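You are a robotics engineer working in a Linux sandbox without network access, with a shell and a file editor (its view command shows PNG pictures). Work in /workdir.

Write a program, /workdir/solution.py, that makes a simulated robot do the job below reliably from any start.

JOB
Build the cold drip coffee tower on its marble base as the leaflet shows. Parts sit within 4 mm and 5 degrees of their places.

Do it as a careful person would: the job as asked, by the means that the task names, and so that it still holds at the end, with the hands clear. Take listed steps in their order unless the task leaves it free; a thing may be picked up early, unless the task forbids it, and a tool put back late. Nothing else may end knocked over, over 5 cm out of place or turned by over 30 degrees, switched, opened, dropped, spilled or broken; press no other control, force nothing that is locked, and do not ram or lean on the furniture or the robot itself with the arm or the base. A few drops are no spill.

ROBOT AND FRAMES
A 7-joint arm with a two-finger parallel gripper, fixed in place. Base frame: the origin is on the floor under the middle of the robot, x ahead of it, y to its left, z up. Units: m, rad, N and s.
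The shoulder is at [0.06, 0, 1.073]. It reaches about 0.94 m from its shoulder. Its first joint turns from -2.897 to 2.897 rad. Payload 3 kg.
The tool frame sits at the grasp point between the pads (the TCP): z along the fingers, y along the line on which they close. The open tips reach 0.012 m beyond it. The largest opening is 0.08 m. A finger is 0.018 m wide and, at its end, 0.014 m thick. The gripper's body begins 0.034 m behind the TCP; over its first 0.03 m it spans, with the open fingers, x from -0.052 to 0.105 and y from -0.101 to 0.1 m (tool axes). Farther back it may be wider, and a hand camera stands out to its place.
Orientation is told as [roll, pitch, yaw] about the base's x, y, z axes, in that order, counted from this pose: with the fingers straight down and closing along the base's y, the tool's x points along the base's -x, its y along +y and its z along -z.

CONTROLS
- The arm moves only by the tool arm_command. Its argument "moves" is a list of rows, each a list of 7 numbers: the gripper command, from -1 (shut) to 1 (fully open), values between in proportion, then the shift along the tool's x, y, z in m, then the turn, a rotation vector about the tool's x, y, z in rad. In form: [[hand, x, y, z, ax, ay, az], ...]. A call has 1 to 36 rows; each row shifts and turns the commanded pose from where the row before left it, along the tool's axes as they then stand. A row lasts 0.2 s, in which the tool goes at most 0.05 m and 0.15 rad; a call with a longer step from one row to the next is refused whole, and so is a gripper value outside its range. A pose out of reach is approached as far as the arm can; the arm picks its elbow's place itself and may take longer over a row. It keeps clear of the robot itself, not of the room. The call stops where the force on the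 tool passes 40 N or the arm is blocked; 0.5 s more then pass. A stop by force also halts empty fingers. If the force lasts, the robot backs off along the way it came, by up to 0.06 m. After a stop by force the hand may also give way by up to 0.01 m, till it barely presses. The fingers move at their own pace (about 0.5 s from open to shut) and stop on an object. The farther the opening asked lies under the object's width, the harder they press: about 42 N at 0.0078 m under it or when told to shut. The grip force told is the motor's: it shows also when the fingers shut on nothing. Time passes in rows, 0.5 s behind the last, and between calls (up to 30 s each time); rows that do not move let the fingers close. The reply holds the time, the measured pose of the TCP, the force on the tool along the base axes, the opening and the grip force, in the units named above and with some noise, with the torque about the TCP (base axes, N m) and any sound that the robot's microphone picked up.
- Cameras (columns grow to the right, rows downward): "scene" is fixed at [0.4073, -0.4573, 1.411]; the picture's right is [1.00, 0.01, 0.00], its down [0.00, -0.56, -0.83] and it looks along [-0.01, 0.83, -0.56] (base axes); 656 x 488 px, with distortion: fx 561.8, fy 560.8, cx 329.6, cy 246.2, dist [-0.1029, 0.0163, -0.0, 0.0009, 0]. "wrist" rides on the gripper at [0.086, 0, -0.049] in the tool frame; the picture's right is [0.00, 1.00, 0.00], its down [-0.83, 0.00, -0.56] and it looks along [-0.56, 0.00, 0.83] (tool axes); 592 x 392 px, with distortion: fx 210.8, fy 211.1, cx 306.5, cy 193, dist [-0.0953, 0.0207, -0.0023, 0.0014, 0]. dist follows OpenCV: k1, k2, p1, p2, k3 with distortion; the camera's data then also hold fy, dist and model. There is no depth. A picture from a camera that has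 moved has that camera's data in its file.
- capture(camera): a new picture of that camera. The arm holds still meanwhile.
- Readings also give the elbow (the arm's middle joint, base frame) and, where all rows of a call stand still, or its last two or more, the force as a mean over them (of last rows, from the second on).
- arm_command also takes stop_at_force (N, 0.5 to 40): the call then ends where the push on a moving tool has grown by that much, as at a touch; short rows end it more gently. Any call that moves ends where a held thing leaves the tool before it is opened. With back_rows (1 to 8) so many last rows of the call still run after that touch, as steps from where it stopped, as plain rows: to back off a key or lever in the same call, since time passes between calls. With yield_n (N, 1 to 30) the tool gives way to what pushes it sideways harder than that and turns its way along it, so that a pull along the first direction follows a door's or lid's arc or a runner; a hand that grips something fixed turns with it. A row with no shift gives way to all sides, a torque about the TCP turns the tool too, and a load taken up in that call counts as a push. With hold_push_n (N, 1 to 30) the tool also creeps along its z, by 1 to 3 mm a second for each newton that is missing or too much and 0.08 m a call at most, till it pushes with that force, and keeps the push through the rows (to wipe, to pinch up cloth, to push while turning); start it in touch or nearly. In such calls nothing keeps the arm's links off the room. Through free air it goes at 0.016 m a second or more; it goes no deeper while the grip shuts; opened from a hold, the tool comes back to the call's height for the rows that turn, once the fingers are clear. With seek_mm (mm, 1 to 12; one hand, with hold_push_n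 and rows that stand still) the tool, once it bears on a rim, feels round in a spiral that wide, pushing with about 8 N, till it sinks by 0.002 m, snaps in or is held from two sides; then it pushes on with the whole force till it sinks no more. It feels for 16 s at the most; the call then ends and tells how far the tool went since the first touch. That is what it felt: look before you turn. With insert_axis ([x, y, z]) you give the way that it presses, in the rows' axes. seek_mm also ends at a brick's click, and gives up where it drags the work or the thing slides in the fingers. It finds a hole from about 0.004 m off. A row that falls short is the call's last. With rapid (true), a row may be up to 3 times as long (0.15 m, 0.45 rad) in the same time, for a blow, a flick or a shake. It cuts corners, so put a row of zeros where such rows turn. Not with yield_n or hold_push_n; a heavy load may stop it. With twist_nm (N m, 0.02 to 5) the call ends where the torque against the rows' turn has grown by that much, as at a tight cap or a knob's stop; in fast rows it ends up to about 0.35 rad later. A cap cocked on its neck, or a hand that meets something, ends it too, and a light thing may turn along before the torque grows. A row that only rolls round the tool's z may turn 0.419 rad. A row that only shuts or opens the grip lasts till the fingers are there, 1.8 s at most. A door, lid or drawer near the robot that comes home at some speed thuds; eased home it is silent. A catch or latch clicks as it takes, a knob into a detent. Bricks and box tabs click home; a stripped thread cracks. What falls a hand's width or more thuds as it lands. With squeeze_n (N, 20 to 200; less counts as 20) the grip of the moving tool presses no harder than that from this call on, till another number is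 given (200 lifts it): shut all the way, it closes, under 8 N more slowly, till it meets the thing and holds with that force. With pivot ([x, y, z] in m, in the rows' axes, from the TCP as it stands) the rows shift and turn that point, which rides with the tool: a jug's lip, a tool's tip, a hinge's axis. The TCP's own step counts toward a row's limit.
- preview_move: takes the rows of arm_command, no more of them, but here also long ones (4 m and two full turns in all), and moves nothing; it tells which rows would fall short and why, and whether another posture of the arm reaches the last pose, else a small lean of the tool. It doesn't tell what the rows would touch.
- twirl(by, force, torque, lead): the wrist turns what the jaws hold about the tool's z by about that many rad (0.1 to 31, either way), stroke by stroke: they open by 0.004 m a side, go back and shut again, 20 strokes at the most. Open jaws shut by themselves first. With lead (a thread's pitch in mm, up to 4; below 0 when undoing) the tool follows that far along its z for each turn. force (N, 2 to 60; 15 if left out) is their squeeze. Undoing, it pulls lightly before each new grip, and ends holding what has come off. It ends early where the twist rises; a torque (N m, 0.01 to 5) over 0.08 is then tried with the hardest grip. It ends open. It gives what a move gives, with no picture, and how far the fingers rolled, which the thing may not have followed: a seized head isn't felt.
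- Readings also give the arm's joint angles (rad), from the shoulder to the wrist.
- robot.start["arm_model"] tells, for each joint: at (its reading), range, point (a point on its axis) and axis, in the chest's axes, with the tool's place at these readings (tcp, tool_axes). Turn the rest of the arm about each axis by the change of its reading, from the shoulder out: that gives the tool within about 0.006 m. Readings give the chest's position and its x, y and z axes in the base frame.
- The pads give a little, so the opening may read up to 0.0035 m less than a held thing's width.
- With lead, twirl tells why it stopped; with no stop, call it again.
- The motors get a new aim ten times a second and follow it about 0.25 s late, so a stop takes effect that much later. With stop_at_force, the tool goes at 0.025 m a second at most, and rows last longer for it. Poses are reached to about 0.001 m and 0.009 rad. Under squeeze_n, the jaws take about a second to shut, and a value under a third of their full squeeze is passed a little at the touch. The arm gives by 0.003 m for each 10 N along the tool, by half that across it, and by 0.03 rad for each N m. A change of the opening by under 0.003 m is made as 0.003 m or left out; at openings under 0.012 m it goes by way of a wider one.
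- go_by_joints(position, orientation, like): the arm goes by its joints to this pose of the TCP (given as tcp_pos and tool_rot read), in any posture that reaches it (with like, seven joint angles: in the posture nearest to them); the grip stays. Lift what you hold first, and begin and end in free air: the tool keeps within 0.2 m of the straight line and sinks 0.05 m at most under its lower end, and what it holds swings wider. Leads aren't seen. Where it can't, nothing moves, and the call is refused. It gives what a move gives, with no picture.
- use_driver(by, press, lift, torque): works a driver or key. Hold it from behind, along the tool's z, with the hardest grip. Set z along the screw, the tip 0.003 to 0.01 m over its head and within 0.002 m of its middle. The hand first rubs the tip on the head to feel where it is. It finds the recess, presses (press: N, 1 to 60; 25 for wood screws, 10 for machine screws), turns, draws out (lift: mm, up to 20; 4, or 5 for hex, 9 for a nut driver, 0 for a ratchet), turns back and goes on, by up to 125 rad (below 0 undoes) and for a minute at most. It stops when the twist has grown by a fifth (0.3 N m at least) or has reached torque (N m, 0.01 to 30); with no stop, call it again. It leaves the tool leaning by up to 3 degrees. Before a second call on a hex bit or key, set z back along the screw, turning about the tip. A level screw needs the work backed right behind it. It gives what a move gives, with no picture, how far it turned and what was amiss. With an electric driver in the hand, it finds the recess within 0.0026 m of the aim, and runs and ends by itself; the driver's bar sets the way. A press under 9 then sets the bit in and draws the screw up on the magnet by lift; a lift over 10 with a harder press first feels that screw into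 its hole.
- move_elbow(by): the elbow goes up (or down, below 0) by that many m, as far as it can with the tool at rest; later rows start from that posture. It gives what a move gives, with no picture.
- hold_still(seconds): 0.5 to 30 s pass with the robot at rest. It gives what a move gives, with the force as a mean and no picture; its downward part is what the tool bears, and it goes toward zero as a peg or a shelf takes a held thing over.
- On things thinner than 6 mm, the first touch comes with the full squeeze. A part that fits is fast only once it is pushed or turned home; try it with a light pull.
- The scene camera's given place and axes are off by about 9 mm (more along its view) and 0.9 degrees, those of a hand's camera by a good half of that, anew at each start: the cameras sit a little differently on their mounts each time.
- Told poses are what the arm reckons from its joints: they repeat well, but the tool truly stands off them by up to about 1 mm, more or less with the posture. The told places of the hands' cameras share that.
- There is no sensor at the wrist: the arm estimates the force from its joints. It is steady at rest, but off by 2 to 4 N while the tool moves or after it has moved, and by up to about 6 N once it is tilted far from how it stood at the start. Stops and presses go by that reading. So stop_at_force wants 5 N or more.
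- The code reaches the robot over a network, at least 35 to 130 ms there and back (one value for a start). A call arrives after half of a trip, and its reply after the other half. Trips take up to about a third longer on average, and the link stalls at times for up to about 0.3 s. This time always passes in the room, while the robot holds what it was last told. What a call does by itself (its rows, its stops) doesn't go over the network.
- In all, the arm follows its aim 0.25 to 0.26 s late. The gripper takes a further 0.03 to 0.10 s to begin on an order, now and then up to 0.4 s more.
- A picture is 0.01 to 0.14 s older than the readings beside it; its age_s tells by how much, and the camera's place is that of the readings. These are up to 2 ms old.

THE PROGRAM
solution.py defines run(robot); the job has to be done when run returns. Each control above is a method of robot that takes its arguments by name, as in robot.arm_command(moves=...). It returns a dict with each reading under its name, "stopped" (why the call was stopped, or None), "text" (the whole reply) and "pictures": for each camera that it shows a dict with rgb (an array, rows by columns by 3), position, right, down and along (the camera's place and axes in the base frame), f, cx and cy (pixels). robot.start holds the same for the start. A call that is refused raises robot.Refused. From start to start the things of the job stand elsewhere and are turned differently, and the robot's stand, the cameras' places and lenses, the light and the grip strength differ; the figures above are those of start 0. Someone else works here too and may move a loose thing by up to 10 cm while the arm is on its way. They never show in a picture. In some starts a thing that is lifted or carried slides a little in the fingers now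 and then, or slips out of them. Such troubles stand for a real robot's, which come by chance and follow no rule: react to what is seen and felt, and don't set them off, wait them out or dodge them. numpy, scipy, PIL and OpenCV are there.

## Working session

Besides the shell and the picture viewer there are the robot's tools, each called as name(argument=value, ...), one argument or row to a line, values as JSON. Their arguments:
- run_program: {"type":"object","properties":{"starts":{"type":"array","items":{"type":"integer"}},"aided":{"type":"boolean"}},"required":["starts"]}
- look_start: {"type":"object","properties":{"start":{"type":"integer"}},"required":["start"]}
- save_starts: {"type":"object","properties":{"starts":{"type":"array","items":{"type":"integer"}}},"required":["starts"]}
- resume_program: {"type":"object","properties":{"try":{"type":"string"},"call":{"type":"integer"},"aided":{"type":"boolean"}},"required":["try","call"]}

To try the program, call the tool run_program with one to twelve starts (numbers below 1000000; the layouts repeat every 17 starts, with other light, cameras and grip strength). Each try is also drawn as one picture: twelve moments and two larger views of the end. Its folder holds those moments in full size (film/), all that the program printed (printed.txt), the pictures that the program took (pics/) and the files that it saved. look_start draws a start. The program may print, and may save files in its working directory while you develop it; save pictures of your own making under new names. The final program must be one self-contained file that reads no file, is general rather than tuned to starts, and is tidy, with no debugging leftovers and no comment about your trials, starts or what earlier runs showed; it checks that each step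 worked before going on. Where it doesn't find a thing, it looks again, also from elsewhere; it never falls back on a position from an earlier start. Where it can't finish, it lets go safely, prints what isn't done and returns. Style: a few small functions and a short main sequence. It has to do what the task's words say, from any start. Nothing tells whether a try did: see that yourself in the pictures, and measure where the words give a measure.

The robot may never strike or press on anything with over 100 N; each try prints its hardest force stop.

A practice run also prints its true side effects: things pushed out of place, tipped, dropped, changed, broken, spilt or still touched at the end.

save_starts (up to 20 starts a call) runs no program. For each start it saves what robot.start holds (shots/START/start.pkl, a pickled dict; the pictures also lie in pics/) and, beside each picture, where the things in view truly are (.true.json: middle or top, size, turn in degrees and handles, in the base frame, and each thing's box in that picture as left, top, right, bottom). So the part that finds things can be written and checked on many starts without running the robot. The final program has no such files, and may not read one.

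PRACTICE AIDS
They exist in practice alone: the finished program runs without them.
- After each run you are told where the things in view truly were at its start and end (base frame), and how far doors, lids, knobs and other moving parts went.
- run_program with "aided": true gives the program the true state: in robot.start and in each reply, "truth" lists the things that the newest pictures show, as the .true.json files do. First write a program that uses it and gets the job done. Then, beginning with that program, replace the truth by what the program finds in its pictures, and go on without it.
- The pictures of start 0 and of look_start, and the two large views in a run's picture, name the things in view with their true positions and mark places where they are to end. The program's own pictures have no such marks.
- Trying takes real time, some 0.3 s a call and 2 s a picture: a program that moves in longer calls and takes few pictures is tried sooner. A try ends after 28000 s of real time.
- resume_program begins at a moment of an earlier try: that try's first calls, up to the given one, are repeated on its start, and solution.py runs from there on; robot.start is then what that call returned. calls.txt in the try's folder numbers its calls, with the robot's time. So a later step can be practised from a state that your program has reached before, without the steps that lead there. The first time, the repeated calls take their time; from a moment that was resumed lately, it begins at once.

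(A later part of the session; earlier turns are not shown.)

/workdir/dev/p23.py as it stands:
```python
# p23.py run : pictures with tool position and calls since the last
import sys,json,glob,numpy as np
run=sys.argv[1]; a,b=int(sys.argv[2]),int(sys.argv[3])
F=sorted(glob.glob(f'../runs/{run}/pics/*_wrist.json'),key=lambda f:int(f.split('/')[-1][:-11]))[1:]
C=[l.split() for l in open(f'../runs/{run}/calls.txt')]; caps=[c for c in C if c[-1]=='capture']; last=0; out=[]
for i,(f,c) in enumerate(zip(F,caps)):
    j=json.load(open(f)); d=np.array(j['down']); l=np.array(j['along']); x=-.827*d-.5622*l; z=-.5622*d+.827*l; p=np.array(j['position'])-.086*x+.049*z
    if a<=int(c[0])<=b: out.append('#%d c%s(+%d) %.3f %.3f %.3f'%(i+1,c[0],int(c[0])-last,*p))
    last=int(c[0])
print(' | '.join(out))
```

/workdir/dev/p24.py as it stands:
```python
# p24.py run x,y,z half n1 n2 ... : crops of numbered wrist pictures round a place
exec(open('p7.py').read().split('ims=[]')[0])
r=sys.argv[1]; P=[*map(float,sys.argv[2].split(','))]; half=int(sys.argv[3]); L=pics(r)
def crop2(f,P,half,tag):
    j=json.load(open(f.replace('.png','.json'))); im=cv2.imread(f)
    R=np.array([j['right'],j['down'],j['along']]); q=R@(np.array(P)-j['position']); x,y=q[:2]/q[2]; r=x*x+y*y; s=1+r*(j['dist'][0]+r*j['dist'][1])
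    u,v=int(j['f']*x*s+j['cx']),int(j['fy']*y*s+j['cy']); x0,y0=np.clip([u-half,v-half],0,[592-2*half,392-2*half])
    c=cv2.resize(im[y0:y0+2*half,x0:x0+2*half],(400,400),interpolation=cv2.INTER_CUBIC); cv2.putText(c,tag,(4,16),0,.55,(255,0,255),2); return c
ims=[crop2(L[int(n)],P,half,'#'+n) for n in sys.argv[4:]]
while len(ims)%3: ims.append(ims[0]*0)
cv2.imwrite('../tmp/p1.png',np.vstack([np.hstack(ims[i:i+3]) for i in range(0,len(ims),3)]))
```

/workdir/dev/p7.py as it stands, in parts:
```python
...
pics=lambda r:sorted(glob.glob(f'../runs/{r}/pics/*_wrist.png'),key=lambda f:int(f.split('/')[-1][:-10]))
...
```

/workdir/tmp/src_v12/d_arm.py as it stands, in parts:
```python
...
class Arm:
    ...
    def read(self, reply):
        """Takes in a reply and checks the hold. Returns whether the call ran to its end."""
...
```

run_program(
  starts=[284,285,286,287,288,289,290,291,292,293],
)

```text
start 284: the program ran to its end; ended at 995 s after 718 calls; force stops 0; side effects: none; picture: runs/059_start284/film.png
truly, at the start (base frame, m): marble tower base middle [0.629, 0.035, 0.758], turned -87.0 degrees; walnut post middle [0.756, -0.165, 0.81], turned -89.0 degrees; walnut post middle [0.757, -0.215, 0.81], turned -89.0 degrees; walnut post middle [0.759, -0.265, 0.81], turned -89.0 degrees; walnut post middle [0.76, -0.315, 0.81], turned -89.0 degrees; walnut ring shelf middle [0.596, -0.264, 0.746], turned -87.0 degrees; brass finial middle [0.698, -0.375, 0.766], turned -11.0 degrees; walnut ring shelf middle [0.451, -0.208, 0.746], turned -95.0 degrees; brass finial middle [0.703, -0.216, 0.768], turned -89.0 degrees; small glass carafe middle [0.671, 0.233, 0.781], turned 139.0 degrees; glass grounds cup middle [0.497,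 0.223, 0.776], turned 111.0 degrees; steel filter disc middle [0.508, -0.016, 0.768], turned 65.0 degrees; white drip dish middle [0.495, 0.39, 0.749], turned 5.0 degrees; glass water bowl middle [0.717, 0.377, 0.782], turned -92.0 degrees; red valve needle middle [0.705, -0.291, 0.775], turned -89.0 degrees; walnut tower lid middle [0.6, 0.36, 0.756], turned -90.0 degrees
truly, at the end (base frame, m): marble tower base middle [0.629, 0.035, 0.758], turned -87.0 degrees; walnut post middle [0.625, 0.12, 0.812], turned -14.0 degrees; walnut post middle [0.632, -0.049, 0.812], turned -44.0 degrees; walnut post middle [0.625, 0.121, 0.934], turned 2.0 degrees; walnut post middle [0.632, -0.049, 0.934], turned -74.0 degrees; walnut ring shelf middle [0.628, 0.036, 1.008], turned -87.0 degrees; brass finial middle [0.624, 0.121, 1.014], turned 33.0 degrees; walnut ring shelf middle [0.628, 0.036, 0.886], turned -88.0 degrees; brass finial middle [0.632, -0.05, 1.014], turned -43.0 degrees; small glass carafe middle [0.629, 0.036, 0.811], turned 124.0 degrees; glass grounds cup middle [0.627, 0.036, 0.894], turned 80.0 degrees; steel filter disc middle [0.626, 0.036, 0.89], turned 84.0 degrees; white drip dish middle [0.628, 0.036, 0.932], turned -24.0 degrees; glass water bowl middle [0.628, 0.035, 1.034], turned -123.0 degrees; walnut tower lid middle [0.628, 0.035, 1.086], turned -119.0 degrees

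start 285: the program ran to its end; ended at 1252 s after 848 calls; force stops 0; side effects: none; picture: runs/059_start285/film.png
truly, at the start (base frame, m): marble tower base middle [0.494, 0.506, 0.758], turned 44.0 degrees; walnut post middle [0.68, 0.461, 0.81], turned -45.0 degrees; walnut post middle [0.716, 0.426, 0.81], turned -45.0 degrees; walnut post middle [0.751, 0.39, 0.81], turned -45.0 degrees; walnut post middle [0.786, 0.355, 0.81], turned -45.0 degrees; walnut ring shelf middle [0.643, 0.288, 0.746], turned -47.0 degrees; brass finial middle [0.372, 0.413, 0.766], turned -4.0 degrees; walnut ring shelf middle [0.536, 0.241, 0.746], turned 136.0 degrees; brass finial middle [0.829, 0.312, 0.766], turned 79.0 degrees; small glass carafe middle [0.421, 0.636, 0.781], turned -116.0 degrees; glass grounds cup middle [0.254, 0.553, 0.776], turned -47.0 degrees; steel filter disc middle [0.28, 0.452, 0.768], turned -156.0 degrees; white drip dish middle [0.137, 0.602, 0.749], turned -48.0 degrees; glass water bowl middle [0.233, 0.809, 0.782], turned 135.0 degrees; red valve needle middle [0.73, 0.335, 0.775], turned -45.0 degrees; walnut tower lid middle [0.101, 0.76, 0.756], turned 35.0 degrees
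truly, at the end (base frame, m): marble tower base middle [0.494, 0.506, 0.758], turned 44.0 degrees; walnut post middle [0.433, 0.446, 0.812], turned 0.0 degrees; walnut post middle [0.433, 0.446, 0.934], turned -38.0 degrees; walnut post middle [0.555, 0.565, 0.934], turned -90.0 degrees; walnut post middle [0.555, 0.565, 0.812], turned -44.0 degrees; walnut ring shelf middle [0.494, 0.506, 1.008], turned 44.0 degrees; brass finial middle [0.554, 0.565, 1.014], turned 44.0 degrees; walnut ring shelf middle [0.494, 0.506, 0.886], turned -136.0 degrees; brass finial middle [0.433, 0.446, 1.014], turned -96.0 degrees; small glass carafe middle [0.494, 0.506, 0.811], turned -135.0 degrees; glass grounds cup middle [0.495, 0.505, 0.894], turned -80.0 degrees; steel filter disc middle [0.495, 0.505, 0.89], turned -173.0 degrees; white drip dish middle [0.494, 0.505, 0.932], turned -81.0 degrees; glass water bowl middle [0.494, 0.505, 1.034], turned 153.0 degrees; red valve needle middle [0.495, 0.505, 1.031], turned -27.0 degrees; walnut tower lid middle [0.495, 0.504, 1.086], turned 43.0 degrees

start 286: the program ran to its end; ended at 905 s after 697 calls; force stops 0; side effects: none; picture: runs/059_start286/film.png
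truly, at the start (base frame, m): marble tower base middle [0.38, 0.575, 0.758], turned 134.0 degrees; walnut post middle [0.562, 0.45, 0.81], turned -47.0 degrees; walnut post middle [0.596, 0.414, 0.81], turned -47.0 degrees; walnut post middle [0.631, 0.377, 0.81], turned -47.0 degrees; walnut post middle [0.665, 0.341, 0.81], turned -47.0 degrees; walnut ring shelf middle [0.505, 0.202, 0.746], turned 45.0 degrees; brass finial middle [0.262, 0.528, 0.766], turned 26.0 degrees; walnut ring shelf middle [0.313, 0.289, 0.746], turned 138.0 degrees; brass finial middle [0.306, 0.491, 0.766], turned -148.0 degrees; small glass carafe middle [0.133, 0.635, 0.781], turned 153.0 degrees; glass grounds cup middle [0.361, 0.413, 0.776], turned 168.0 degrees; steel filter disc middle [0.128, 0.492, 0.768], turned -24.0 degrees; white drip dish middle [0.019, 0.592, 0.749], turned -81.0 degrees; glass water bowl middle [0.151, 0.81, 0.782], turned -40.0 degrees; red valve needle middle [0.609, 0.322, 0.775], turned -47.0 degrees; walnut tower lid middle [-0.011, 0.732, 0.756], turned 128.0 degrees
truly, at the end (base frame, m): marble tower base middle [0.38, 0.575, 0.758], turned 134.0 degrees; walnut post middle [0.438, 0.513, 0.934], turned -32.0 degrees; walnut post middle [0.321, 0.637, 0.934], turned -63.0 degrees; walnut post middle [0.438, 0.513, 0.812], turned -45.0 degrees; walnut post middle [0.321, 0.636, 0.812], turned -61.0 degrees; walnut ring shelf middle [0.379, 0.575, 0.886], turned 134.0 degrees; brass finial middle [0.32, 0.637, 1.014], turned 86.0 degrees; walnut ring shelf middle [0.379, 0.575, 1.008], turned 134.0 degrees; brass finial middle [0.438, 0.513, 1.014], turned -149.0 degrees; small glass carafe middle [0.38, 0.575, 0.811], turned 123.0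 degrees; glass grounds cup middle [0.379, 0.575, 0.894], turned 168.0 degrees; steel filter disc middle [0.379, 0.575, 0.89], turned -52.0 degrees; white drip dish middle [0.379, 0.576, 0.932], turned -111.0 degrees; glass water bowl middle [0.379, 0.575, 1.034], turned -87.0 degrees; walnut tower lid middle [0.379, 0.575, 1.086], turned 99.0 degrees

start 287: the program ran to its end; ended at 1018 s after 719 calls; force stops 0; side effects: none; picture: runs/059_start287/film.png
truly, at the start (base frame, m): marble tower base middle [0.276, 0.561, 0.758], turned 35.0 degrees; walnut post middle [0.557, 0.436, 0.81], turned -42.0 degrees; walnut post middle [0.594, 0.403, 0.81], turned -42.0 degrees; walnut post middle [0.631, 0.369, 0.81], turned -42.0 degrees; walnut post middle [0.668, 0.335, 0.81], turned -42.0 degrees; walnut ring shelf middle [0.516, 0.276, 0.746], turned -42.0 degrees; brass finial middle [0.472, 0.545, 0.766], turned 22.0 degrees; walnut ring shelf middle [0.345, 0.28, 0.746], turned 140.0 degrees; brass finial middle [0.454, 0.463, 0.766], turned -125.0 degrees; small glass carafe middle [0.207, 0.717, 0.781], turned -46.0 degrees; glass grounds cup middle [0.134, 0.632, 0.776], turned 140.0 degrees; steel filter disc middle [0.078, 0.554, 0.768], turned 172.0 degrees; white drip dish middle [0.014, 0.616, 0.749], turned -137.0 degrees; glass water bowl middle [0.149, 0.812, 0.782], turned -44.0 degrees; red valve needle middle [0.613, 0.312, 0.775], turned -42.0 degrees; walnut tower lid middle [-0.012, 0.759, 0.756], turned 126.0 degrees
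truly, at the end (base frame, m): marble tower base middle [0.276, 0.561, 0.758], turned 35.0 degrees; walnut post middle [0.346, 0.61, 0.812], turned 49.0 degrees; walnut post middle [0.206, 0.513, 0.812], turned 78.0 degrees; walnut post middle [0.206, 0.513, 0.934], turned 1.0 degrees; walnut ring shelf middle [0.276, 0.561, 1.008], turned 34.0 degrees; brass finial middle [0.206, 0.513, 1.014], turned 54.0 degrees; walnut ring shelf middle [0.276, 0.561, 0.886], turned -145.0 degrees; brass finial middle [0.346, 0.609, 1.014], turned -106.0 degrees; small glass carafe middle [0.276, 0.561, 0.811], turned -62.0 degrees; glass grounds cup middle [0.275, 0.56, 0.894], turned -128.0 degrees; glass water bowl middle [0.276, 0.561, 1.034], turned -91.0 degrees; red valve needle middle [0.276, 0.562, 1.031], turned 3.0 degrees; walnut tower lid middle [0.276, 0.561, 1.086], turned 96.0 degrees

start 288: the program ran to its end; ended at 969 s after 713 calls; force stops 0; side effects: none; picture: runs/059_start288/film.png
truly, at the start (base frame, m): marble tower base middle [0.606, 0.141, 0.758], turned 95.0 degrees; walnut post middle [0.661, -0.055, 0.81], turned -90.0 degrees; walnut post middle [0.661, -0.105, 0.81], turned -90.0 degrees; walnut post middle [0.661, -0.155, 0.81], turned -90.0 degrees; walnut post middle [0.661, -0.205, 0.81], turned -90.0 degrees; walnut ring shelf middle [0.524, -0.144, 0.746], turned -89.0 degrees; brass finial middle [0.452, 0.131, 0.766], turned -45.0 degrees; walnut ring shelf middle [0.413, -0.096, 0.746], turned -87.0 degrees; brass finial middle [0.581, -0.339, 0.766], turned -18.0 degrees; small glass carafe middle [0.501, 0.334, 0.781], turned 164.0 degrees; glass grounds cup middle [0.372, 0.244, 0.776],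 turned 112.0 degrees; steel filter disc middle [0.442, 0.06, 0.768], turned -132.0 degrees; white drip dish middle [0.379, 0.498, 0.749], turned 2.0 degrees; glass water bowl middle [0.613, 0.444, 0.782], turned -178.0 degrees; red valve needle middle [0.607, -0.18, 0.775], turned -90.0 degrees; walnut tower lid middle [0.495, 0.505, 0.756], turned -99.0 degrees
truly, at the end (base frame, m): marble tower base middle [0.606, 0.141, 0.758], turned 95.0 degrees; walnut post middle [0.614, 0.056, 0.934], turned -72.0 degrees; walnut post middle [0.599, 0.226, 0.934], turned -104.0 degrees; walnut post middle [0.614, 0.056, 0.812], turned -104.0 degrees; walnut post middle [0.599, 0.225, 0.812], turned -89.0 degrees; walnut ring shelf middle [0.606, 0.141, 1.008], turned -85.0 degrees; brass finial middle [0.614, 0.056, 1.014], turned -58.0 degrees; walnut ring shelf middle [0.606, 0.141, 0.886], turned -85.0 degrees; brass finial middle [0.599, 0.225, 1.014], turned 24.0 degrees; small glass carafe middle [0.606, 0.141, 0.811], turned 135.0 degrees; glass grounds cup middle [0.606, 0.142, 0.894], turned 83.0 degrees; steel filter disc middle [0.605, 0.142, 0.89], turned -134.0 degrees; white drip dish middle [0.606, 0.142, 0.932], turned -27.0 degrees; glass water bowl middle [0.606, 0.141, 1.034], turned 161.0 degrees; red valve needle middle [0.606, 0.142, 1.031], turned -60.0 degrees; walnut tower lid middle [0.606, 0.141, 1.086], turned -130.0 degrees

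start 289: the program ran to its end; ended at 1005 s after 719 calls; force stops 0; side effects: none; picture: runs/059_start289/film.png
truly, at the start (base frame, m): marble tower base middle [0.429, 0.436, 0.758], turned 84.0 degrees; walnut post middle [0.692, 0.449, 0.81], turned -44.0 degrees; walnut post middle [0.728, 0.414, 0.81], turned -44.0 degrees; walnut post middle [0.764, 0.38, 0.81], turned -44.0 degrees; walnut post middle [0.8, 0.345, 0.81], turned -44.0 degrees; walnut ring shelf middle [0.711, 0.231, 0.746], turned -44.0 degrees; brass finial middle [0.497, 0.609, 0.766], turned -16.0 degrees; walnut ring shelf middle [0.583, 0.196, 0.746], turned -44.0 degrees; brass finial middle [0.583, 0.343, 0.766], turned 32.0 degrees; small glass carafe middle [0.329, 0.614, 0.781], turned 41.0 degrees; glass grounds cup middle [0.582, 0.562, 0.776], turned -130.0 degrees; steel filter disc middle [0.127, 0.609, 0.768], turned 70.0 degrees; white drip dish middle [0.22, 0.523, 0.749], turned 168.0 degrees; glass water bowl middle [0.424, 0.693, 0.782], turned -37.0 degrees; red valve needle middle [0.745, 0.323, 0.775], turned -44.0 degrees; walnut tower lid middle [0.224, 0.674, 0.756], turned -40.0 degrees
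truly, at the end (base frame, m): marble tower base middle [0.429, 0.436, 0.758], turned 84.0 degrees; walnut post middle [0.439, 0.52, 0.812], turned 2.0 degrees; walnut post middle [0.42, 0.351, 0.812], turned -13.0 degrees; walnut post middle [0.439, 0.52, 0.934], turned 31.0 degrees; walnut post middle [0.42, 0.351, 0.934], turned -29.0 degrees; walnut ring shelf middle [0.43, 0.436, 1.008], turned 84.0 degrees; brass finial middle [0.439, 0.52, 1.014], turned -1.0 degrees; walnut ring shelf middle [0.43, 0.436, 0.886], turned 84.0 degrees; brass finial middle [0.42, 0.351, 1.014], turned 78.0 degrees; small glass carafe middle [0.429, 0.436, 0.811], turned 26.0 degrees; glass grounds cup middle [0.429, 0.435, 0.894], turned -130.0 degrees; steel filter disc middle [0.43, 0.435, 0.89], turned 41.0 degrees; white drip dish middle [0.43, 0.436, 0.932], turned 137.0 degrees; glass water bowl middle [0.43, 0.435, 1.034], turned -53.0 degrees; red valve needle middle [0.431, 0.435, 1.031], turned -28.0 degrees; walnut tower lid middle [0.43, 0.435, 1.086], turned -68.0 degrees

start 290: the program ran to its end; ended at 921 s after 698 calls; force stops 0; side effects: none; picture: runs/059_start290/film.png
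truly, at the start (base frame, m): marble tower base middle [0.284, 0.522, 0.758], turned -42.0 degrees; walnut post middle [0.576, 0.439, 0.81], turned -45.0 degrees; walnut post middle [0.612, 0.403, 0.81], turned -45.0 degrees; walnut post middle [0.647, 0.368, 0.81], turned -45.0 degrees; walnut post middle [0.683, 0.333, 0.81], turned -45.0 degrees; walnut ring shelf middle [0.534, 0.256, 0.746], turned -43.0 degrees; brass finial middle [0.495, 0.457, 0.766], turned -10.0 degrees; walnut ring shelf middle [0.423, 0.22, 0.746], turned -41.0 degrees; brass finial middle [0.701, 0.212, 0.766], turned 51.0 degrees; small glass carafe middle [0.319, 0.675, 0.781], turned 134.0 degrees; glass grounds cup middle [0.169, 0.437, 0.776], turned 72.0 degrees; steel filter disc middle [0.278, 0.36, 0.768], turned -178.0 degrees; white drip dish middle [0.032, 0.595, 0.749], turned -34.0 degrees; glass water bowl middle [0.155, 0.646, 0.782], turned 135.0 degrees; red valve needle middle [0.627, 0.312, 0.775], turned -45.0 degrees; walnut tower lid middle [0.078, 0.745, 0.756], turned 117.0 degrees
truly, at the end (base frame, m): marble tower base middle [0.284, 0.522, 0.758], turned -42.0 degrees; walnut post middle [0.221, 0.579, 0.812], turned 61.0 degrees; walnut post middle [0.348, 0.466, 0.934], turned -15.0 degrees; walnut post middle [0.221, 0.579, 0.934], turned -60.0 degrees; walnut post middle [0.348, 0.466, 0.812], turned -27.0 degrees; walnut ring shelf middle [0.284, 0.522, 1.008], turned -41.0 degrees; brass finial middle [0.348, 0.466, 1.014], turned -54.0 degrees; walnut ring shelf middle [0.284, 0.522, 0.886], turned -41.0 degrees; brass finial middle [0.221, 0.578, 1.014], turned 112.0 degrees; small glass carafe middle [0.284, 0.521, 0.811], turned 135.0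 degrees; glass grounds cup middle [0.284, 0.522, 0.894], turned 57.0 degrees; steel filter disc middle [0.284, 0.522, 0.89], turned -162.0 degrees; white drip dish middle [0.284, 0.521, 0.932], turned -33.0 degrees; glass water bowl middle [0.284, 0.522, 1.034], turned 117.0 degrees; red valve needle middle [0.284, 0.522, 1.031], turned 1.0 degrees; walnut tower lid middle [0.284, 0.522, 1.086], turned 100.0 degrees

start 291: the program ran to its end; ended at 1062 s after 761 calls; force stops 0; side effects: none; picture: runs/059_start291/film.png
truly, at the start (base frame, m): marble tower base middle [0.563, 0.122, 0.758], turned -94.0 degrees; walnut post middle [0.657, -0.055, 0.81], turned -90.0 degrees; walnut post middle [0.657, -0.105, 0.81], turned -90.0 degrees; walnut post middle [0.657, -0.155, 0.81], turned -90.0 degrees; walnut post middle [0.657, -0.205, 0.81], turned -90.0 degrees; walnut ring shelf middle [0.513, -0.177, 0.746], turned -89.0 degrees; brass finial middle [0.457, 0.176, 0.766], turned -62.0 degrees; walnut ring shelf middle [0.408, -0.104, 0.746], turned -85.0 degrees; brass finial middle [0.603, -0.105, 0.768], turned -90.0 degrees; small glass carafe middle [0.577, 0.354, 0.781], turned 77.0 degrees; glass grounds cup middle [0.378, 0.116, 0.776], turned -145.0 degrees; steel filter disc middle [0.413, 0.291, 0.768], turned -94.0 degrees; white drip dish middle [0.383, 0.439, 0.749], turned 166.0 degrees; glass water bowl middle [0.617, 0.529, 0.782], turned -146.0 degrees; red valve needle middle [0.603, -0.18, 0.775], turned -90.0 degrees; walnut tower lid middle [0.442, 0.558, 0.756], turned -81.0 degrees
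truly, at the end (base frame, m): marble tower base middle [0.563, 0.122, 0.758], turned -94.0 degrees; walnut post middle [0.57, 0.207, 0.934], turned 164.0 degrees; walnut post middle [0.556, 0.037, 0.934], turned -75.0 degrees; walnut post middle [0.556, 0.037, 0.812], turned -91.0 degrees; walnut post middle [0.57, 0.207, 0.812], turned -15.0 degrees; walnut ring shelf middle [0.563, 0.122, 1.008], turned -95.0 degrees; brass finial middle [0.556, 0.037, 1.014], turned -62.0 degrees; walnut ring shelf middle [0.563, 0.122, 0.886], turned -95.0 degrees; brass finial middle [0.57, 0.206, 1.014], turned -16.0 degrees; small glass carafe middle [0.563, 0.122, 0.811], turned 63.0 degrees; glass grounds cup middle [0.563, 0.123, 0.894], turned -146.0 degrees; steel filter disc middle [0.563, 0.123, 0.89], turned -122.0 degrees; white drip dish middle [0.562, 0.123, 0.932], turned 139.0 degrees; glass water bowl middle [0.564, 0.122, 1.034], turned -177.0 degrees; red valve needle middle [0.563, 0.122, 1.031], turned -60.0 degrees; walnut tower lid middle [0.563, 0.122, 1.086], turned -127.0 degrees

start 292: the program ran to its end; ended at 971 s after 722 calls; force stops 0; side effects: none; picture: runs/059_start292/film.png
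truly, at the start (base frame, m): marble tower base middle [0.345, 0.451, 0.758], turned -64.0 degrees; walnut post middle [0.539, 0.39, 0.81], turned -45.0 degrees; walnut post middle [0.574, 0.355, 0.81], turned -45.0 degrees; walnut post middle [0.61, 0.32, 0.81], turned -45.0 degrees; walnut post middle [0.645, 0.284, 0.81], turned -45.0 degrees; walnut ring shelf middle [0.529, 0.197, 0.746], turned -41.0 degrees; brass finial middle [0.683, 0.222, 0.766], turned 112.0 degrees; walnut ring shelf middle [0.379, 0.183, 0.746], turned -41.0 degrees; brass finial middle [0.27, 0.272, 0.766], turned -61.0 degrees; small glass carafe middle [0.238, 0.63, 0.781], turned -180.0 degrees; glass grounds cup middle [0.181, 0.388, 0.776], turned 179.0 degrees; steel filter disc middle [-0.002, 0.537, 0.768], turned 91.0 degrees; white drip dish middle [0.113, 0.511, 0.749], turned 66.0 degrees; glass water bowl middle [0.122, 0.762, 0.782], turned -57.0 degrees; red valve needle middle [0.589, 0.264, 0.775], turned -45.0 degrees; walnut tower lid middle [0.064, 0.643, 0.756], turned -45.0 degrees
truly, at the end (base frame, m): marble tower base middle [0.345, 0.451, 0.758], turned -64.0 degrees; walnut post middle [0.307, 0.527, 0.812], turned 120.0 degrees; walnut post middle [0.383, 0.375, 0.934], turned -30.0 degrees; walnut post middle [0.307, 0.528, 0.934], turned -47.0 degrees; walnut post middle [0.383, 0.375, 0.812], turned -44.0 degrees; walnut ring shelf middle [0.344, 0.451, 1.008], turned -64.0 degrees; brass finial middle [0.307, 0.527, 1.014], turned 157.0 degrees; walnut ring shelf middle [0.345, 0.451, 0.886], turned -64.0 degrees; brass finial middle [0.382, 0.375, 1.014], turned -60.0 degrees; small glass carafe middle [0.345, 0.452, 0.811], turned 165.0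 degrees; glass grounds cup middle [0.344, 0.451, 0.894], turned 165.0 degrees; steel filter disc middle [0.344, 0.451, 0.89], turned 61.0 degrees; white drip dish middle [0.344, 0.451, 0.932], turned 38.0 degrees; glass water bowl middle [0.344, 0.451, 1.034], turned -85.0 degrees; red valve needle middle [0.344, 0.451, 1.031], turned -14.0 degrees; walnut tower lid middle [0.344, 0.451, 1.086], turned -76.0 degrees

start 293: the program ran to its end; ended at 954 s after 686 calls; force stops 0; side effects: none; picture: runs/059_start293/film.png
truly, at the start (base frame, m): marble tower base middle [0.441, 0.115, 0.758], turned 72.0 degrees; walnut post middle [0.666, -0.118, 0.81], turned -92.0 degrees; walnut post middle [0.664, -0.168, 0.81], turned -92.0 degrees; walnut post middle [0.662, -0.218, 0.81], turned -92.0 degrees; walnut post middle [0.66, -0.268, 0.81], turned -92.0 degrees; walnut ring shelf middle [0.513, -0.244, 0.746], turned -85.0 degrees; brass finial middle [0.639, 0.108, 0.766], turned -173.0 degrees; walnut ring shelf middle [0.397, -0.138, 0.746], turned -91.0 degrees; brass finial middle [0.699, 0.1, 0.766], turned -49.0 degrees; small glass carafe middle [0.616, 0.286, 0.781], turned -111.0 degrees; glass grounds cup middle [0.609, 0.003, 0.776], turned -26.0 degrees; steel filter disc middle [0.603, 0.178, 0.768], turned -148.0 degrees; white drip dish middle [0.45, 0.366, 0.749], turned -109.0 degrees; glass water bowl middle [0.598, 0.404, 0.782], turned -85.0 degrees; red valve needle middle [0.607, -0.241, 0.775], turned -92.0 degrees; walnut tower lid middle [0.461, 0.491, 0.756], turned -66.0 degrees
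truly, at the end (base frame, m): marble tower base middle [0.442, 0.115, 0.758], turned 72.0 degrees; walnut post middle [0.416, 0.035, 0.934], turned -77.0 degrees; walnut post middle [0.468, 0.196, 0.934], turned -106.0 degrees; walnut post middle [0.416, 0.034, 0.812], turned -166.0 degrees; walnut post middle [0.467, 0.196, 0.812], turned -18.0 degrees; walnut ring shelf middle [0.442, 0.115, 1.008], turned -108.0 degrees; brass finial middle [0.468, 0.196, 1.014], turned -156.0 degrees; walnut ring shelf middle [0.442, 0.115, 0.886], turned -108.0 degrees; brass finial middle [0.416, 0.035, 1.014], turned -48.0 degrees; small glass carafe middle [0.442, 0.115, 0.811], turned -125.0 degrees; glass grounds cup middle [0.442, 0.116, 0.894], turned -9.0 degrees; steel filter disc middle [0.442, 0.117, 0.89], turned -147.0 degrees; white drip dish middle [0.442, 0.116, 0.932], turned -138.0 degrees; glass water bowl middle [0.442, 0.115, 1.034], turned -101.0 degrees; red valve needle middle [0.442, 0.115, 1.031], turned -46.0 degrees; walnut tower lid middle [0.442, 0.115, 1.086], turned -96.0 degrees
```

```bash
cd /workdir; cmp solution.py tmp/solution_v12.py && cmp solution.py runs/059_start293/solution.py && echo "solution = the one that ran"; for r in runs/059_*; do echo "$r: printed: [$(cat $r/printed.txt)] pics $(ls $r/pics/*_wrist.png | wc -l)"; done; cd dev; for s in 284 286 287; do echo $s; timeout 100 python3 p23.py 059_start$s 290 900; done; ls ../runs/059_start287/film
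```

```text
solution = the one that ran
runs/059_start284: printed: [] pics 98
runs/059_start285: printed: [] pics 120
runs/059_start286: printed: [] pics 92
runs/059_start287: printed: [] pics 98
runs/059_start288: printed: [] pics 98
runs/059_start289: printed: [] pics 96
runs/059_start290: printed: [] pics 92
runs/059_start291: printed: [] pics 104
runs/059_start292: printed: [] pics 98
runs/059_start293: printed: [] pics 91
284
#46 c291(+4) 0.509 -0.015 0.958 | #47 c296(+5) 0.517 -0.100 0.888 | #48 c298(+2) 0.518 -0.100 0.826 | #49 c309(+11) 0.628 0.037 1.034 | #50 c311(+2) 0.628 0.036 0.999 | #51 c339(+28) 0.628 0.036 0.989 | #52 c343(+4) 0.495 0.390 0.850 | #53 c345(+2) 0.495 0.390 0.788 | #54 c361(+16) 0.627 0.037 0.993 | #55 c363(+2) 0.627 0.036 0.957 | #56 c375(+12) 0.627 0.036 0.985 | #57 c379(+4) 0.759 -0.264 0.973 | #58 c381(+2) 0.757 -0.263 0.911 | #59 c397(+16) 0.625 0.121 1.061 | #60 c399(+2) 0.623 0.120 1.025 | #61 c422(+23) 0.624 0.121 1.050 | #62 c427(+5) 0.761 -0.313 0.969 | #63 c429(+2) 0.761 -0.313 0.908 | #64 c443(+14) 0.632 -0.049 1.059 | #65 c445(+2) 0.632 -0.049 1.023 | #66 c466(+21) 0.633 -0.049 1.047 | #67 c470(+4) 0.570 -0.288 0.844 | #68 c472(+2) 0.570 -0.288 0.781 | #69 c484(+12) 0.602 0.013 1.059 | #70 c486(+2) 0.602 0.013 1.023 | #71 c495(+9) 0.602 0.013 1.058 | #72 c499(+4) 0.698 -0.374 0.885 | #73 c501(+2) 0.698 -0.374 0.823 | #74 c519(+18) 0.626 0.122 1.103 | #75 c521(+2) 0.624 0.121 1.068 | #76 c544(+23) 0.624 0.121 1.083 | #77 c548(+4) 0.704 -0.216 0.888 | #78 c550(+2) 0.704 -0.215 0.826 | #79 c565(+15) 0.632 -0.048 1.107 | #80 c567(+2) 0.631 -0.048 1.071 | #81 c591(+24) 0.631 -0.048 1.085 | #82 c595(+4) 0.695 0.415 0.917 | #83 c597(+2) 0.694 0.415 0.855 | #84 c616(+19) 0.628 0.081 1.133 | #85 c618(+2) 0.627 0.079 1.097 | #86 c637(+19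) 0.628 0.080 1.121 | #87 c641(+4) 0.706 -0.290 0.903 | #88 c643(+2) 0.706 -0.291 0.841 | #89 c658(+15) 0.628 0.037 1.128 | #90 c660(+2) 0.629 0.036 1.092 | #91 c678(+18) 0.628 0.036 1.111 | #92 c682(+4) 0.600 0.360 0.864 | #93 c684(+2) 0.600 0.361 0.803 | #94 c699(+15) 0.628 0.037 1.149 | #95 c701(+2) 0.628 0.036 1.114 | #96 c714(+13) 0.628 0.036 1.146 | #97 c718(+4) 0.383 0.066 1.098
286
#43 c291(+12) 0.379 0.575 1.034 | #44 c293(+2) 0.379 0.575 0.998 | #45 c318(+25) 0.379 0.575 0.989 | #46 c322(+4) 0.019 0.592 0.849 | #47 c324(+2) 0.019 0.592 0.787 | #48 c337(+13) 0.378 0.575 0.992 | #49 c339(+2) 0.378 0.575 0.954 | #50 c356(+17) 0.378 0.575 0.985 | #51 c360(+4) 0.595 0.413 0.972 | #52 c362(+2) 0.596 0.413 0.909 | #53 c380(+18) 0.320 0.636 1.061 | #54 c382(+2) 0.321 0.636 1.024 | #55 c405(+23) 0.321 0.636 1.048 | #56 c409(+4) 0.561 0.449 0.970 | #57 c411(+2) 0.562 0.449 0.907 | #58 c426(+15) 0.439 0.514 1.057 | #59 c428(+2) 0.438 0.513 1.020 | #60 c450(+22) 0.437 0.513 1.046 | #61 c454(+4) 0.278 0.284 0.845 | #62 c456(+2) 0.278 0.283 0.782 | #63 c467(+11) 0.343 0.573 1.060 | #64 c469(+2) 0.344 0.572 1.025 | #65 c482(+13) 0.344 0.572 1.059 | #66 c487(+5) 0.262 0.527 0.884 | #67 c489(+2) 0.262 0.528 0.822 | #68 c505(+16) 0.319 0.636 1.103 | #69 c507(+2) 0.320 0.635 1.066 | #70 c530(+23) 0.320 0.636 1.084 | #71 c534(+4) 0.307 0.490 0.885 | #72 c536(+2) 0.306 0.490 0.823 | #73 c549(+13) 0.438 0.512 1.104 | #74 c551(+2) 0.437 0.512 1.068 | #75 c572(+21) 0.437 0.512 1.084 | #76 c576(+4) 0.112 0.790 0.917 | #77 c578(+2) 0.111 0.792 0.854 | #78 c594(+16) 0.338 0.591 1.132 | #79 c596(+2) 0.339 0.592 1.096 | #80 c614(+18) 0.338 0.591 1.120 | #81 c618(+4) 0.608 0.321 0.903 | #82 c620(+2) 0.608 0.321 0.840 | #83 c632(+12) 0.379 0.574 1.129 | #84 c634(+2) 0.380 0.574 1.093 | #85 c656(+22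) 0.379 0.574 1.110 | #86 c660(+4) -0.010 0.732 0.864 | #87 c662(+2) -0.011 0.731 0.802 | #88 c679(+17) 0.379 0.574 1.149 | #89 c681(+2) 0.379 0.574 1.113 | #90 c693(+12) 0.379 0.574 1.145 | #91 c697(+4) 0.189 0.304 1.098
287
#46 c294(+23) 0.275 0.561 0.973 | #47 c298(+4) 0.078 0.554 0.888 | #48 c300(+2) 0.078 0.554 0.826 | #49 c313(+13) 0.276 0.561 1.034 | #50 c315(+2) 0.276 0.561 0.998 | #51 c343(+28) 0.276 0.560 0.988 | #52 c347(+4) 0.015 0.616 0.849 | #53 c349(+2) 0.014 0.616 0.787 | #54 c364(+15) 0.276 0.561 0.991 | #55 c366(+2) 0.275 0.561 0.956 | #56 c378(+12) 0.275 0.561 0.985 | #57 c382(+4) 0.631 0.369 0.969 | #58 c384(+2) 0.631 0.370 0.908 | #59 c401(+17) 0.345 0.609 1.060 | #60 c403(+2) 0.346 0.610 1.023 | #61 c427(+24) 0.344 0.609 1.047 | #62 c431(+4) 0.668 0.336 0.968 | #63 c433(+2) 0.668 0.336 0.906 | #64 c447(+14) 0.206 0.515 1.058 | #65 c449(+2) 0.206 0.514 1.021 | #66 c472(+23) 0.206 0.514 1.046 | #67 c476(+4) 0.515 0.241 0.842 | #68 c478(+2) 0.514 0.241 0.781 | #69 c491(+13) 0.310 0.553 1.058 | #70 c493(+2) 0.309 0.553 1.022 | #71 c505(+12) 0.309 0.552 1.058 | #72 c509(+4) 0.454 0.464 0.884 | #73 c511(+2) 0.454 0.463 0.822 | #74 c529(+18) 0.345 0.611 1.103 | #75 c531(+2) 0.346 0.610 1.067 | #76 c550(+19) 0.345 0.609 1.084 | #77 c554(+4) 0.472 0.545 0.885 | #78 c556(+2) 0.471 0.545 0.824 | #79 c573(+17) 0.206 0.514 1.106 | #80 c575(+2) 0.206 0.514 1.069 | #81 c593(+18) 0.205 0.514 1.087 | #82 c598(+5) 0.111 0.791 0.916 | #83 c600(+2) 0.110 0.792 0.854 | #84 c616(+16) 0.234 0.575 1.131 | #85 c618(+2) 0.235 0.577 1.095 | #86 c638(+20) 0.235 0.577 1.120 | #87 c642(+4) 0.613 0.313 0.901 | #88 c644(+2) 0.613 0.313 0.840 | #89 c660(+16) 0.276 0.562 1.128 | #90 c662(+2) 0.275 0.562 1.092 | #91 c681(+19) 0.275 0.562 1.111 | #92 c685(+4) -0.012 0.760 0.864 | #93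 c687(+2) -0.012 0.759 0.802 | #94 c700(+13) 0.277 0.562 1.149 | #95 c702(+2) 0.276 0.562 1.113 | #96 c715(+13) 0.275 0.561 1.146 | #97 c719(+4) 0.170 0.312 1.099
00_0s.png
01_37s.png
02_75s.png
03_119s.png
04_167s.png
05_233s.png
06_325s.png
07_458s.png
08_631s.png
09_743s.png
10_870s.png
11_1018s.png
```

```bash
cd /workdir/dev; cat > p36.py <<'EOF'
exec(open('p24.py').read().split("r=sys.argv[1]")[0])
exec('def crop2'+open('p24.py').read().split('def crop2')[1].split('ims=')[0])
jobs=[('059_start284',(.628,.036,1.04),90,91),('059_start284',(.628,.036,1.04),90,94),('059_start284',(.628,.036,1.0),150,97),
('059_start286',(.379,.575,1.04),90,85),('059_start286',(.379,.575,1.04),90,88),('059_start286',(.379,.575,1.0),150,91),
('059_start287',(.276,.561,.90),90,51),('059_start287',(.276,.561,.93),90,56),('059_start287',(.276,.561,.95),150,86)]
ims=[crop2(pics(r)[n],P,h,f'{r[-3:]} #{n}') for r,P,h,n in jobs]
cv2.imwrite('../tmp/p1.png',np.vstack([np.hstack(ims[i:i+3]) for i in range(0,9,3)]))
E=[]
for s in range(284,294):
    im=cv2.imread(f'../runs/059_start{s}/film.png'); c=cv2.resize(im[600:1000,650:1270],(465,300),interpolation=cv2.INTER_AREA); cv2.putText(c,str(s),(4,22),0,.8,(0,0,255),2); E.append(c)
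E+=[E[0]*0]*2
cv2.imwrite('../tmp/p2.png',np.vstack([np.hstack(E[i:i+3]) for i in range(0,12,3)]))
EOF
timeout 100 python3 p36.py; for s in 285 288 289 291 292; do echo $s; timeout 100 python3 p23.py 059_start$s 60 900 | tr '|' '\n' | awk '{z=$5; if ($2 ~ /\(\+4\)/ && p4) n++; else n=0; p4=($2 ~ /\(\+4\)/); if (n==2) print "  look-around near", prev2, "after", prev3; prev3=prev2; prev2=prev; prev=$0}'; done
```

```text
285
  look-around near  #48 c334(+4) 0.137 0.602 0.958  after  #47 c330(+2) 0.137 0.602 0.787 
  look-around near  #60 c406(+4) 0.703 0.417 0.958  after  #59 c402(+17) 0.703 0.418 1.018 
  look-around near  #81 c558(+4) 0.770 0.288 0.958  after  #80 c554(+14) 0.781 0.293 0.958 
  look-around near  #111 c799(+4) 0.436 0.572 1.139  after  #110 c795(+16) 0.436 0.572 1.138 
288
  look-around near  #18 c74(+4) 0.501 0.335 0.959  after  #17 c70(+2) 0.501 0.334 0.851 
289
291
  look-around near  #33 c200(+4) 0.384 -0.128 0.958  after  #32 c196(+2) 0.383 -0.129 0.784 
  look-around near  #70 c503(+4) 0.486 -0.200 0.959  after  #69 c499(+16) 0.487 -0.201 0.959 
292
  look-around near  #33 c201(+4) 0.379 0.147 0.958  after  #32 c197(+2) 0.379 0.147 0.783 
```

View /workdir/tmp/p1.png

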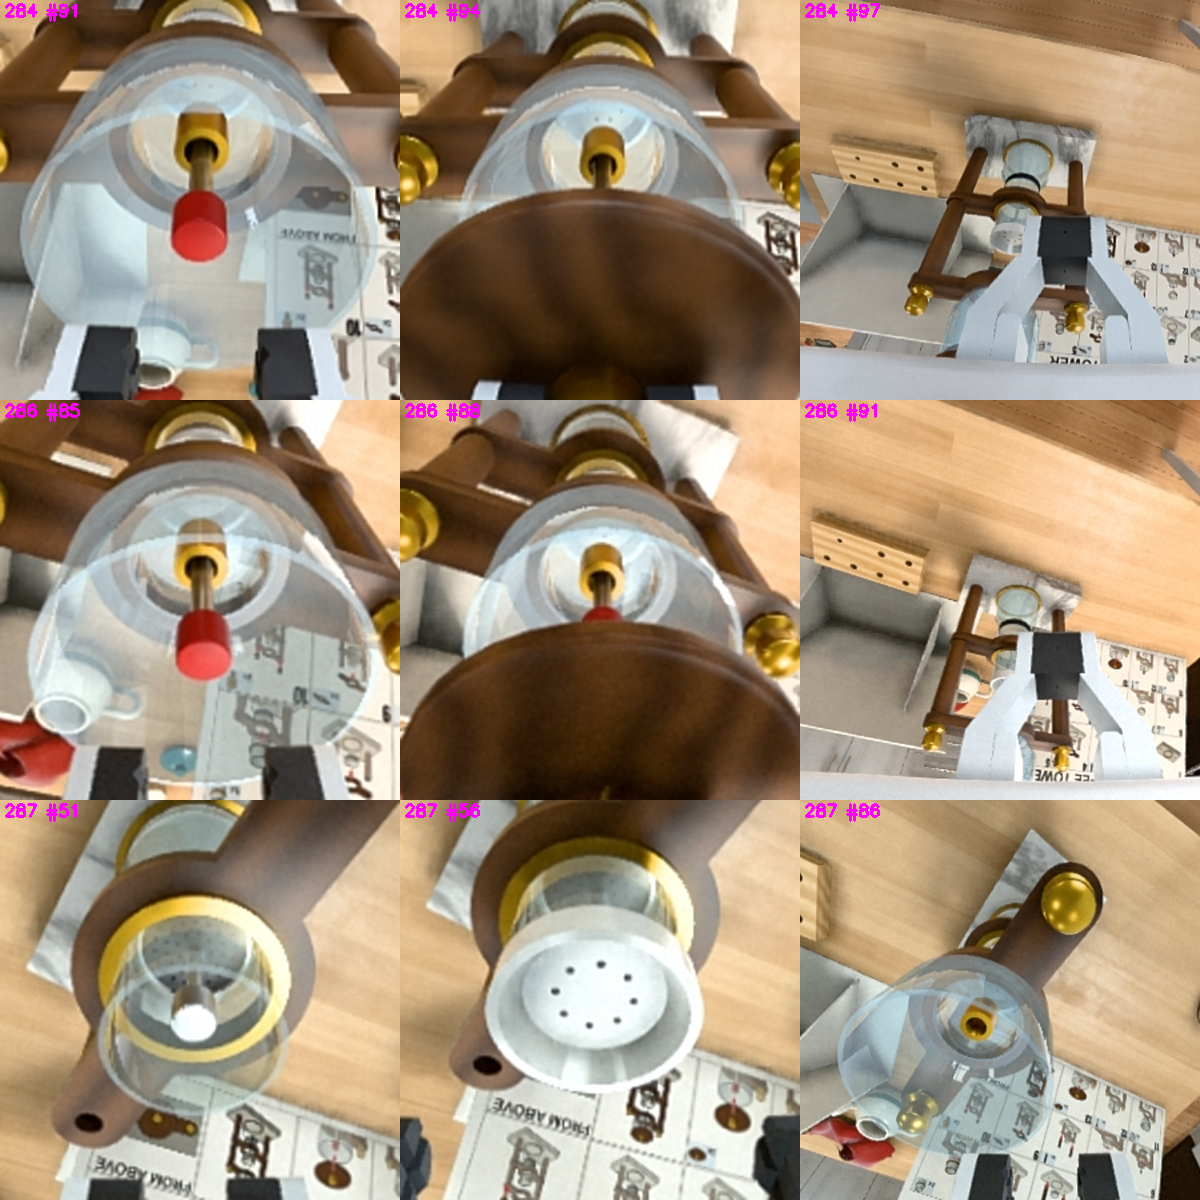

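View /workdir/tmp/p2.png

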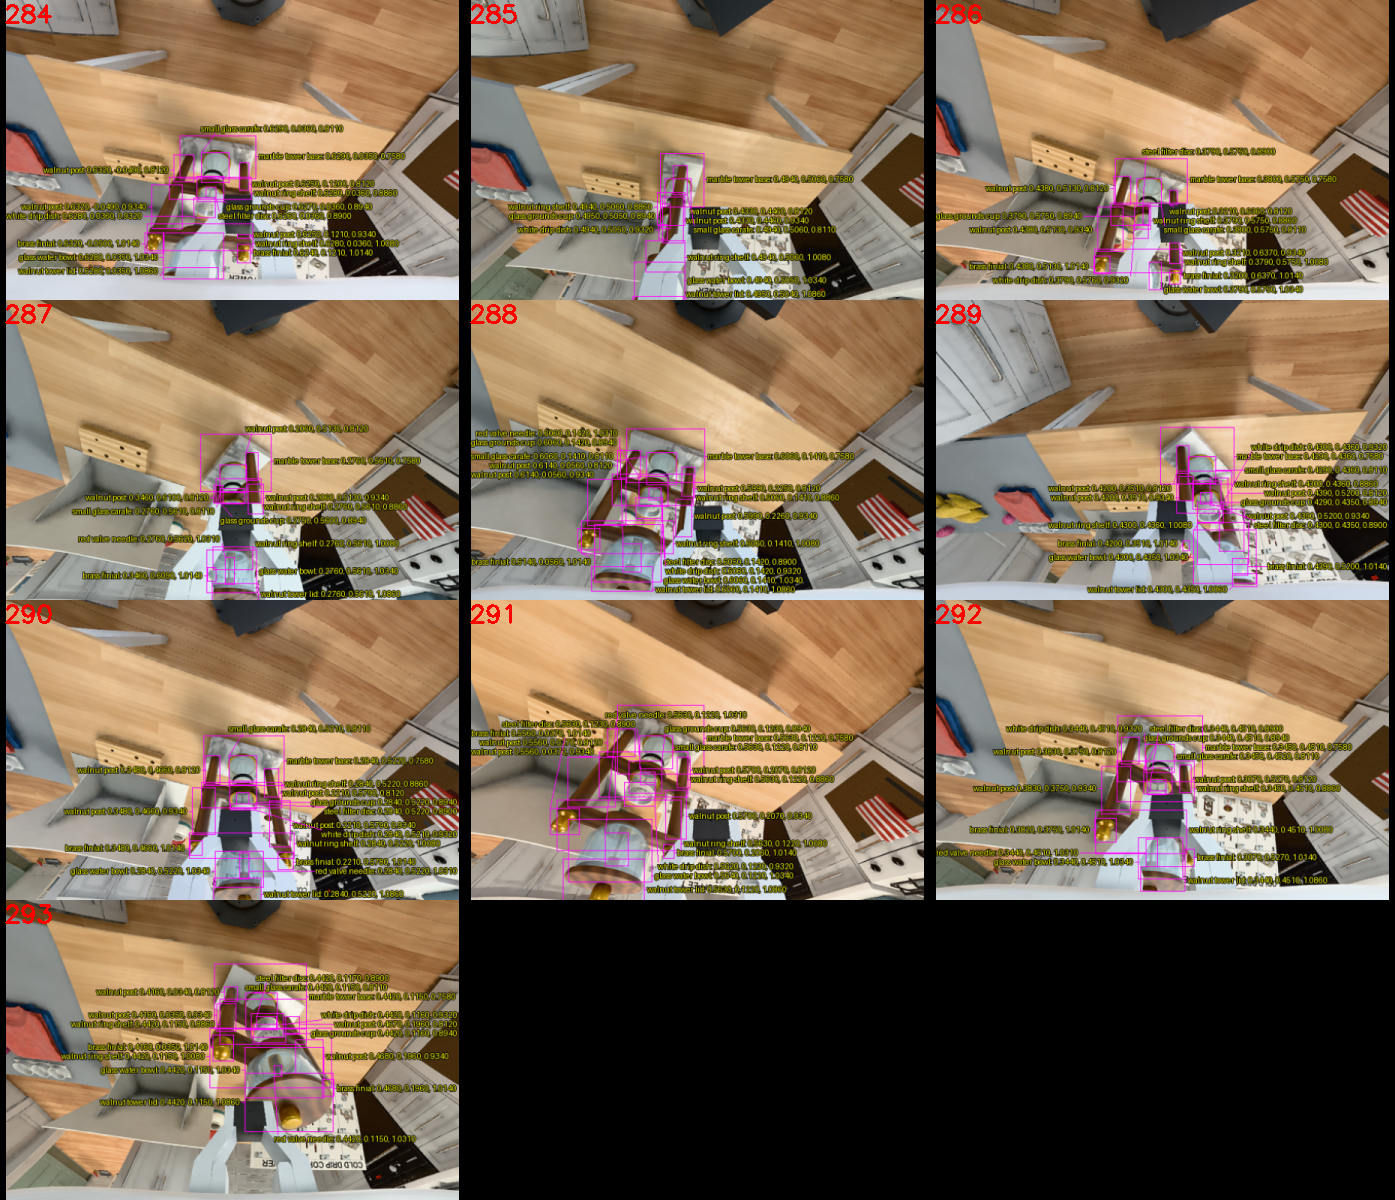

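```bash
cd /workdir/dev; timeout 60 python3 p23.py 059_start285 380 848; timeout 60 python3 p23.py 059_start291 475 545; cat > p37.py <<'EOF'
exec(open('p24.py').read().split("r=sys.argv[1]")[0])
exec('def crop2'+open('p24.py').read().split('def crop2')[1].split('ims=')[0])
A,B='059_start285','059_start291'
jobs=[(A,(.716,.426,.82),150,58),(A,(.716,.426,.78),150,60),(A,(.716,.426,.78),150,62),
(A,(.78,.29,.76),120,79),(A,(.78,.29,.76),120,81),(A,(.494,.506,1.02),150,108),
(A,(.494,.506,1.02),150,110),(B,(.5,-.18,.75),150,68),(B,(.5,-.18,.75),150,70)]
ims=[crop2(pics(r)[n],P,h,f'{r[-3:]} #{n}') for r,P,h,n in jobs]
cv2.imwrite('../tmp/p1.png',np.vstack([np.hstack(ims[i:i+3]) for i in range(0,9,3)]))
EOF
timeout 60 python3 p37.py; cd ..; grep -n "#D\|D\.log\|open(\|pickle\|truth" solution.py | head; cmp solution.py runs/059_start293/solution.py && echo unchanged
```

```text
#57 c383(+4) 0.716 0.424 0.971 | #58 c385(+2) 0.716 0.426 0.909 | #59 c402(+17) 0.703 0.418 1.018 | #60 c406(+4) 0.703 0.417 0.958 | #61 c410(+4) 0.703 0.417 1.018 | #62 c414(+4) 0.716 0.426 1.019 | #63 c418(+4) 0.751 0.390 0.973 | #64 c420(+2) 0.751 0.389 0.911 | #65 c437(+17) 0.556 0.565 1.061 | #66 c439(+2) 0.555 0.564 1.025 | #67 c458(+19) 0.554 0.565 1.049 | #68 c462(+4) 0.716 0.426 0.969 | #69 c464(+2) 0.716 0.426 0.907 | #70 c483(+19) 0.434 0.448 1.058 | #71 c485(+2) 0.434 0.446 1.021 | #72 c506(+21) 0.434 0.446 1.047 | #73 c510(+4) 0.639 0.253 0.844 | #74 c512(+2) 0.639 0.253 0.781 | #75 c523(+11) 0.529 0.502 1.060 | #76 c525(+2) 0.530 0.502 1.024 | #77 c534(+9) 0.529 0.503 1.058 | #78 c538(+4) 0.830 0.312 0.886 | #79 c540(+2) 0.829 0.312 0.824 | #80 c554(+14) 0.781 0.293 0.958 | #81 c558(+4) 0.770 0.288 0.958 | #82 c562(+4) 0.782 0.292 0.959 | #83 c566(+4) 0.796 0.298 0.999 | #84 c570(+4) 0.805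 0.291 0.861 | #85 c572(+2) 0.804 0.291 0.800 | #86 c589(+17) 0.209 0.527 0.792 | #87 c591(+2) 0.209 0.526 0.767 | #88 c602(+11) 0.373 0.412 0.885 | #89 c604(+2) 0.373 0.412 0.823 | #90 c622(+18) 0.556 0.566 1.106 | #91 c624(+2) 0.555 0.566 1.070 | #92 c645(+21) 0.555 0.566 1.086 | #93 c650(+5) 0.209 0.575 0.851 | #94 c652(+2) 0.207 0.575 0.789 | #95 c667(+15) 0.433 0.441 1.102 | #96 c669(+2) 0.433 0.441 1.067 | #97 c688(+19) 0.432 0.441 1.084 | #98 c693(+5) 0.258 0.767 0.917 | #99 c695(+2) 0.257 0.769 0.855 | #100 c712(+17) 0.528 0.478 1.132 | #101 c714(+2) 0.528 0.479 1.099 | #102 c733(+19) 0.528 0.478 1.119 | #103 c737(+4) 0.731 0.334 0.903 | #104 c739(+2) 0.731 0.334 0.841 | #105 c753(+14) 0.495 0.506 1.129 | #106 c755(+2) 0.495 0.505 1.093 | #107 c773(+18) 0.494 0.505 1.111 | #108 c777(+4) 0.102 0.760 0.864 | #109 c779(+2) 0.101 0.760 0.803 | #110 c795(+16) 0.436 0.572 1.138 | #111 c799(+4) 0.436 0.572 1.139 | #112 c803(+4) 0.436 0.572 1.119 | #113 c807(+4) 0.435 0.572 1.139 | #114 c813(+6) 0.435 0.609 0.865 | #115 c815(+2) 0.436 0.608 0.803 | #116 c828(+13) 0.494 0.505 1.152 | #117 c830(+2) 0.495 0.504 1.116 | #118 c844(+14) 0.496 0.505 1.147 | #119 c848(+4) 0.239 0.278 1.099
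#66 c477(+22) 0.558 0.037 1.045 | #67 c481(+4) 0.486 -0.201 0.844 | #68 c483(+2) 0.486 -0.200 0.783 | #69 c499(+16) 0.487 -0.201 0.959 | #70 c503(+4) 0.486 -0.200 0.959 | #71 c507(+4) 0.486 -0.201 0.959 | #72 c511(+4) 0.486 -0.201 0.959 | #73 c517(+6) 0.474 -0.204 0.844 | #74 c519(+2) 0.474 -0.204 0.782 | #75 c533(+14) 0.535 0.101 1.059 | #76 c535(+2) 0.535 0.101 1.024 | #77 c544(+9) 0.534 0.101 1.059
unchanged
```

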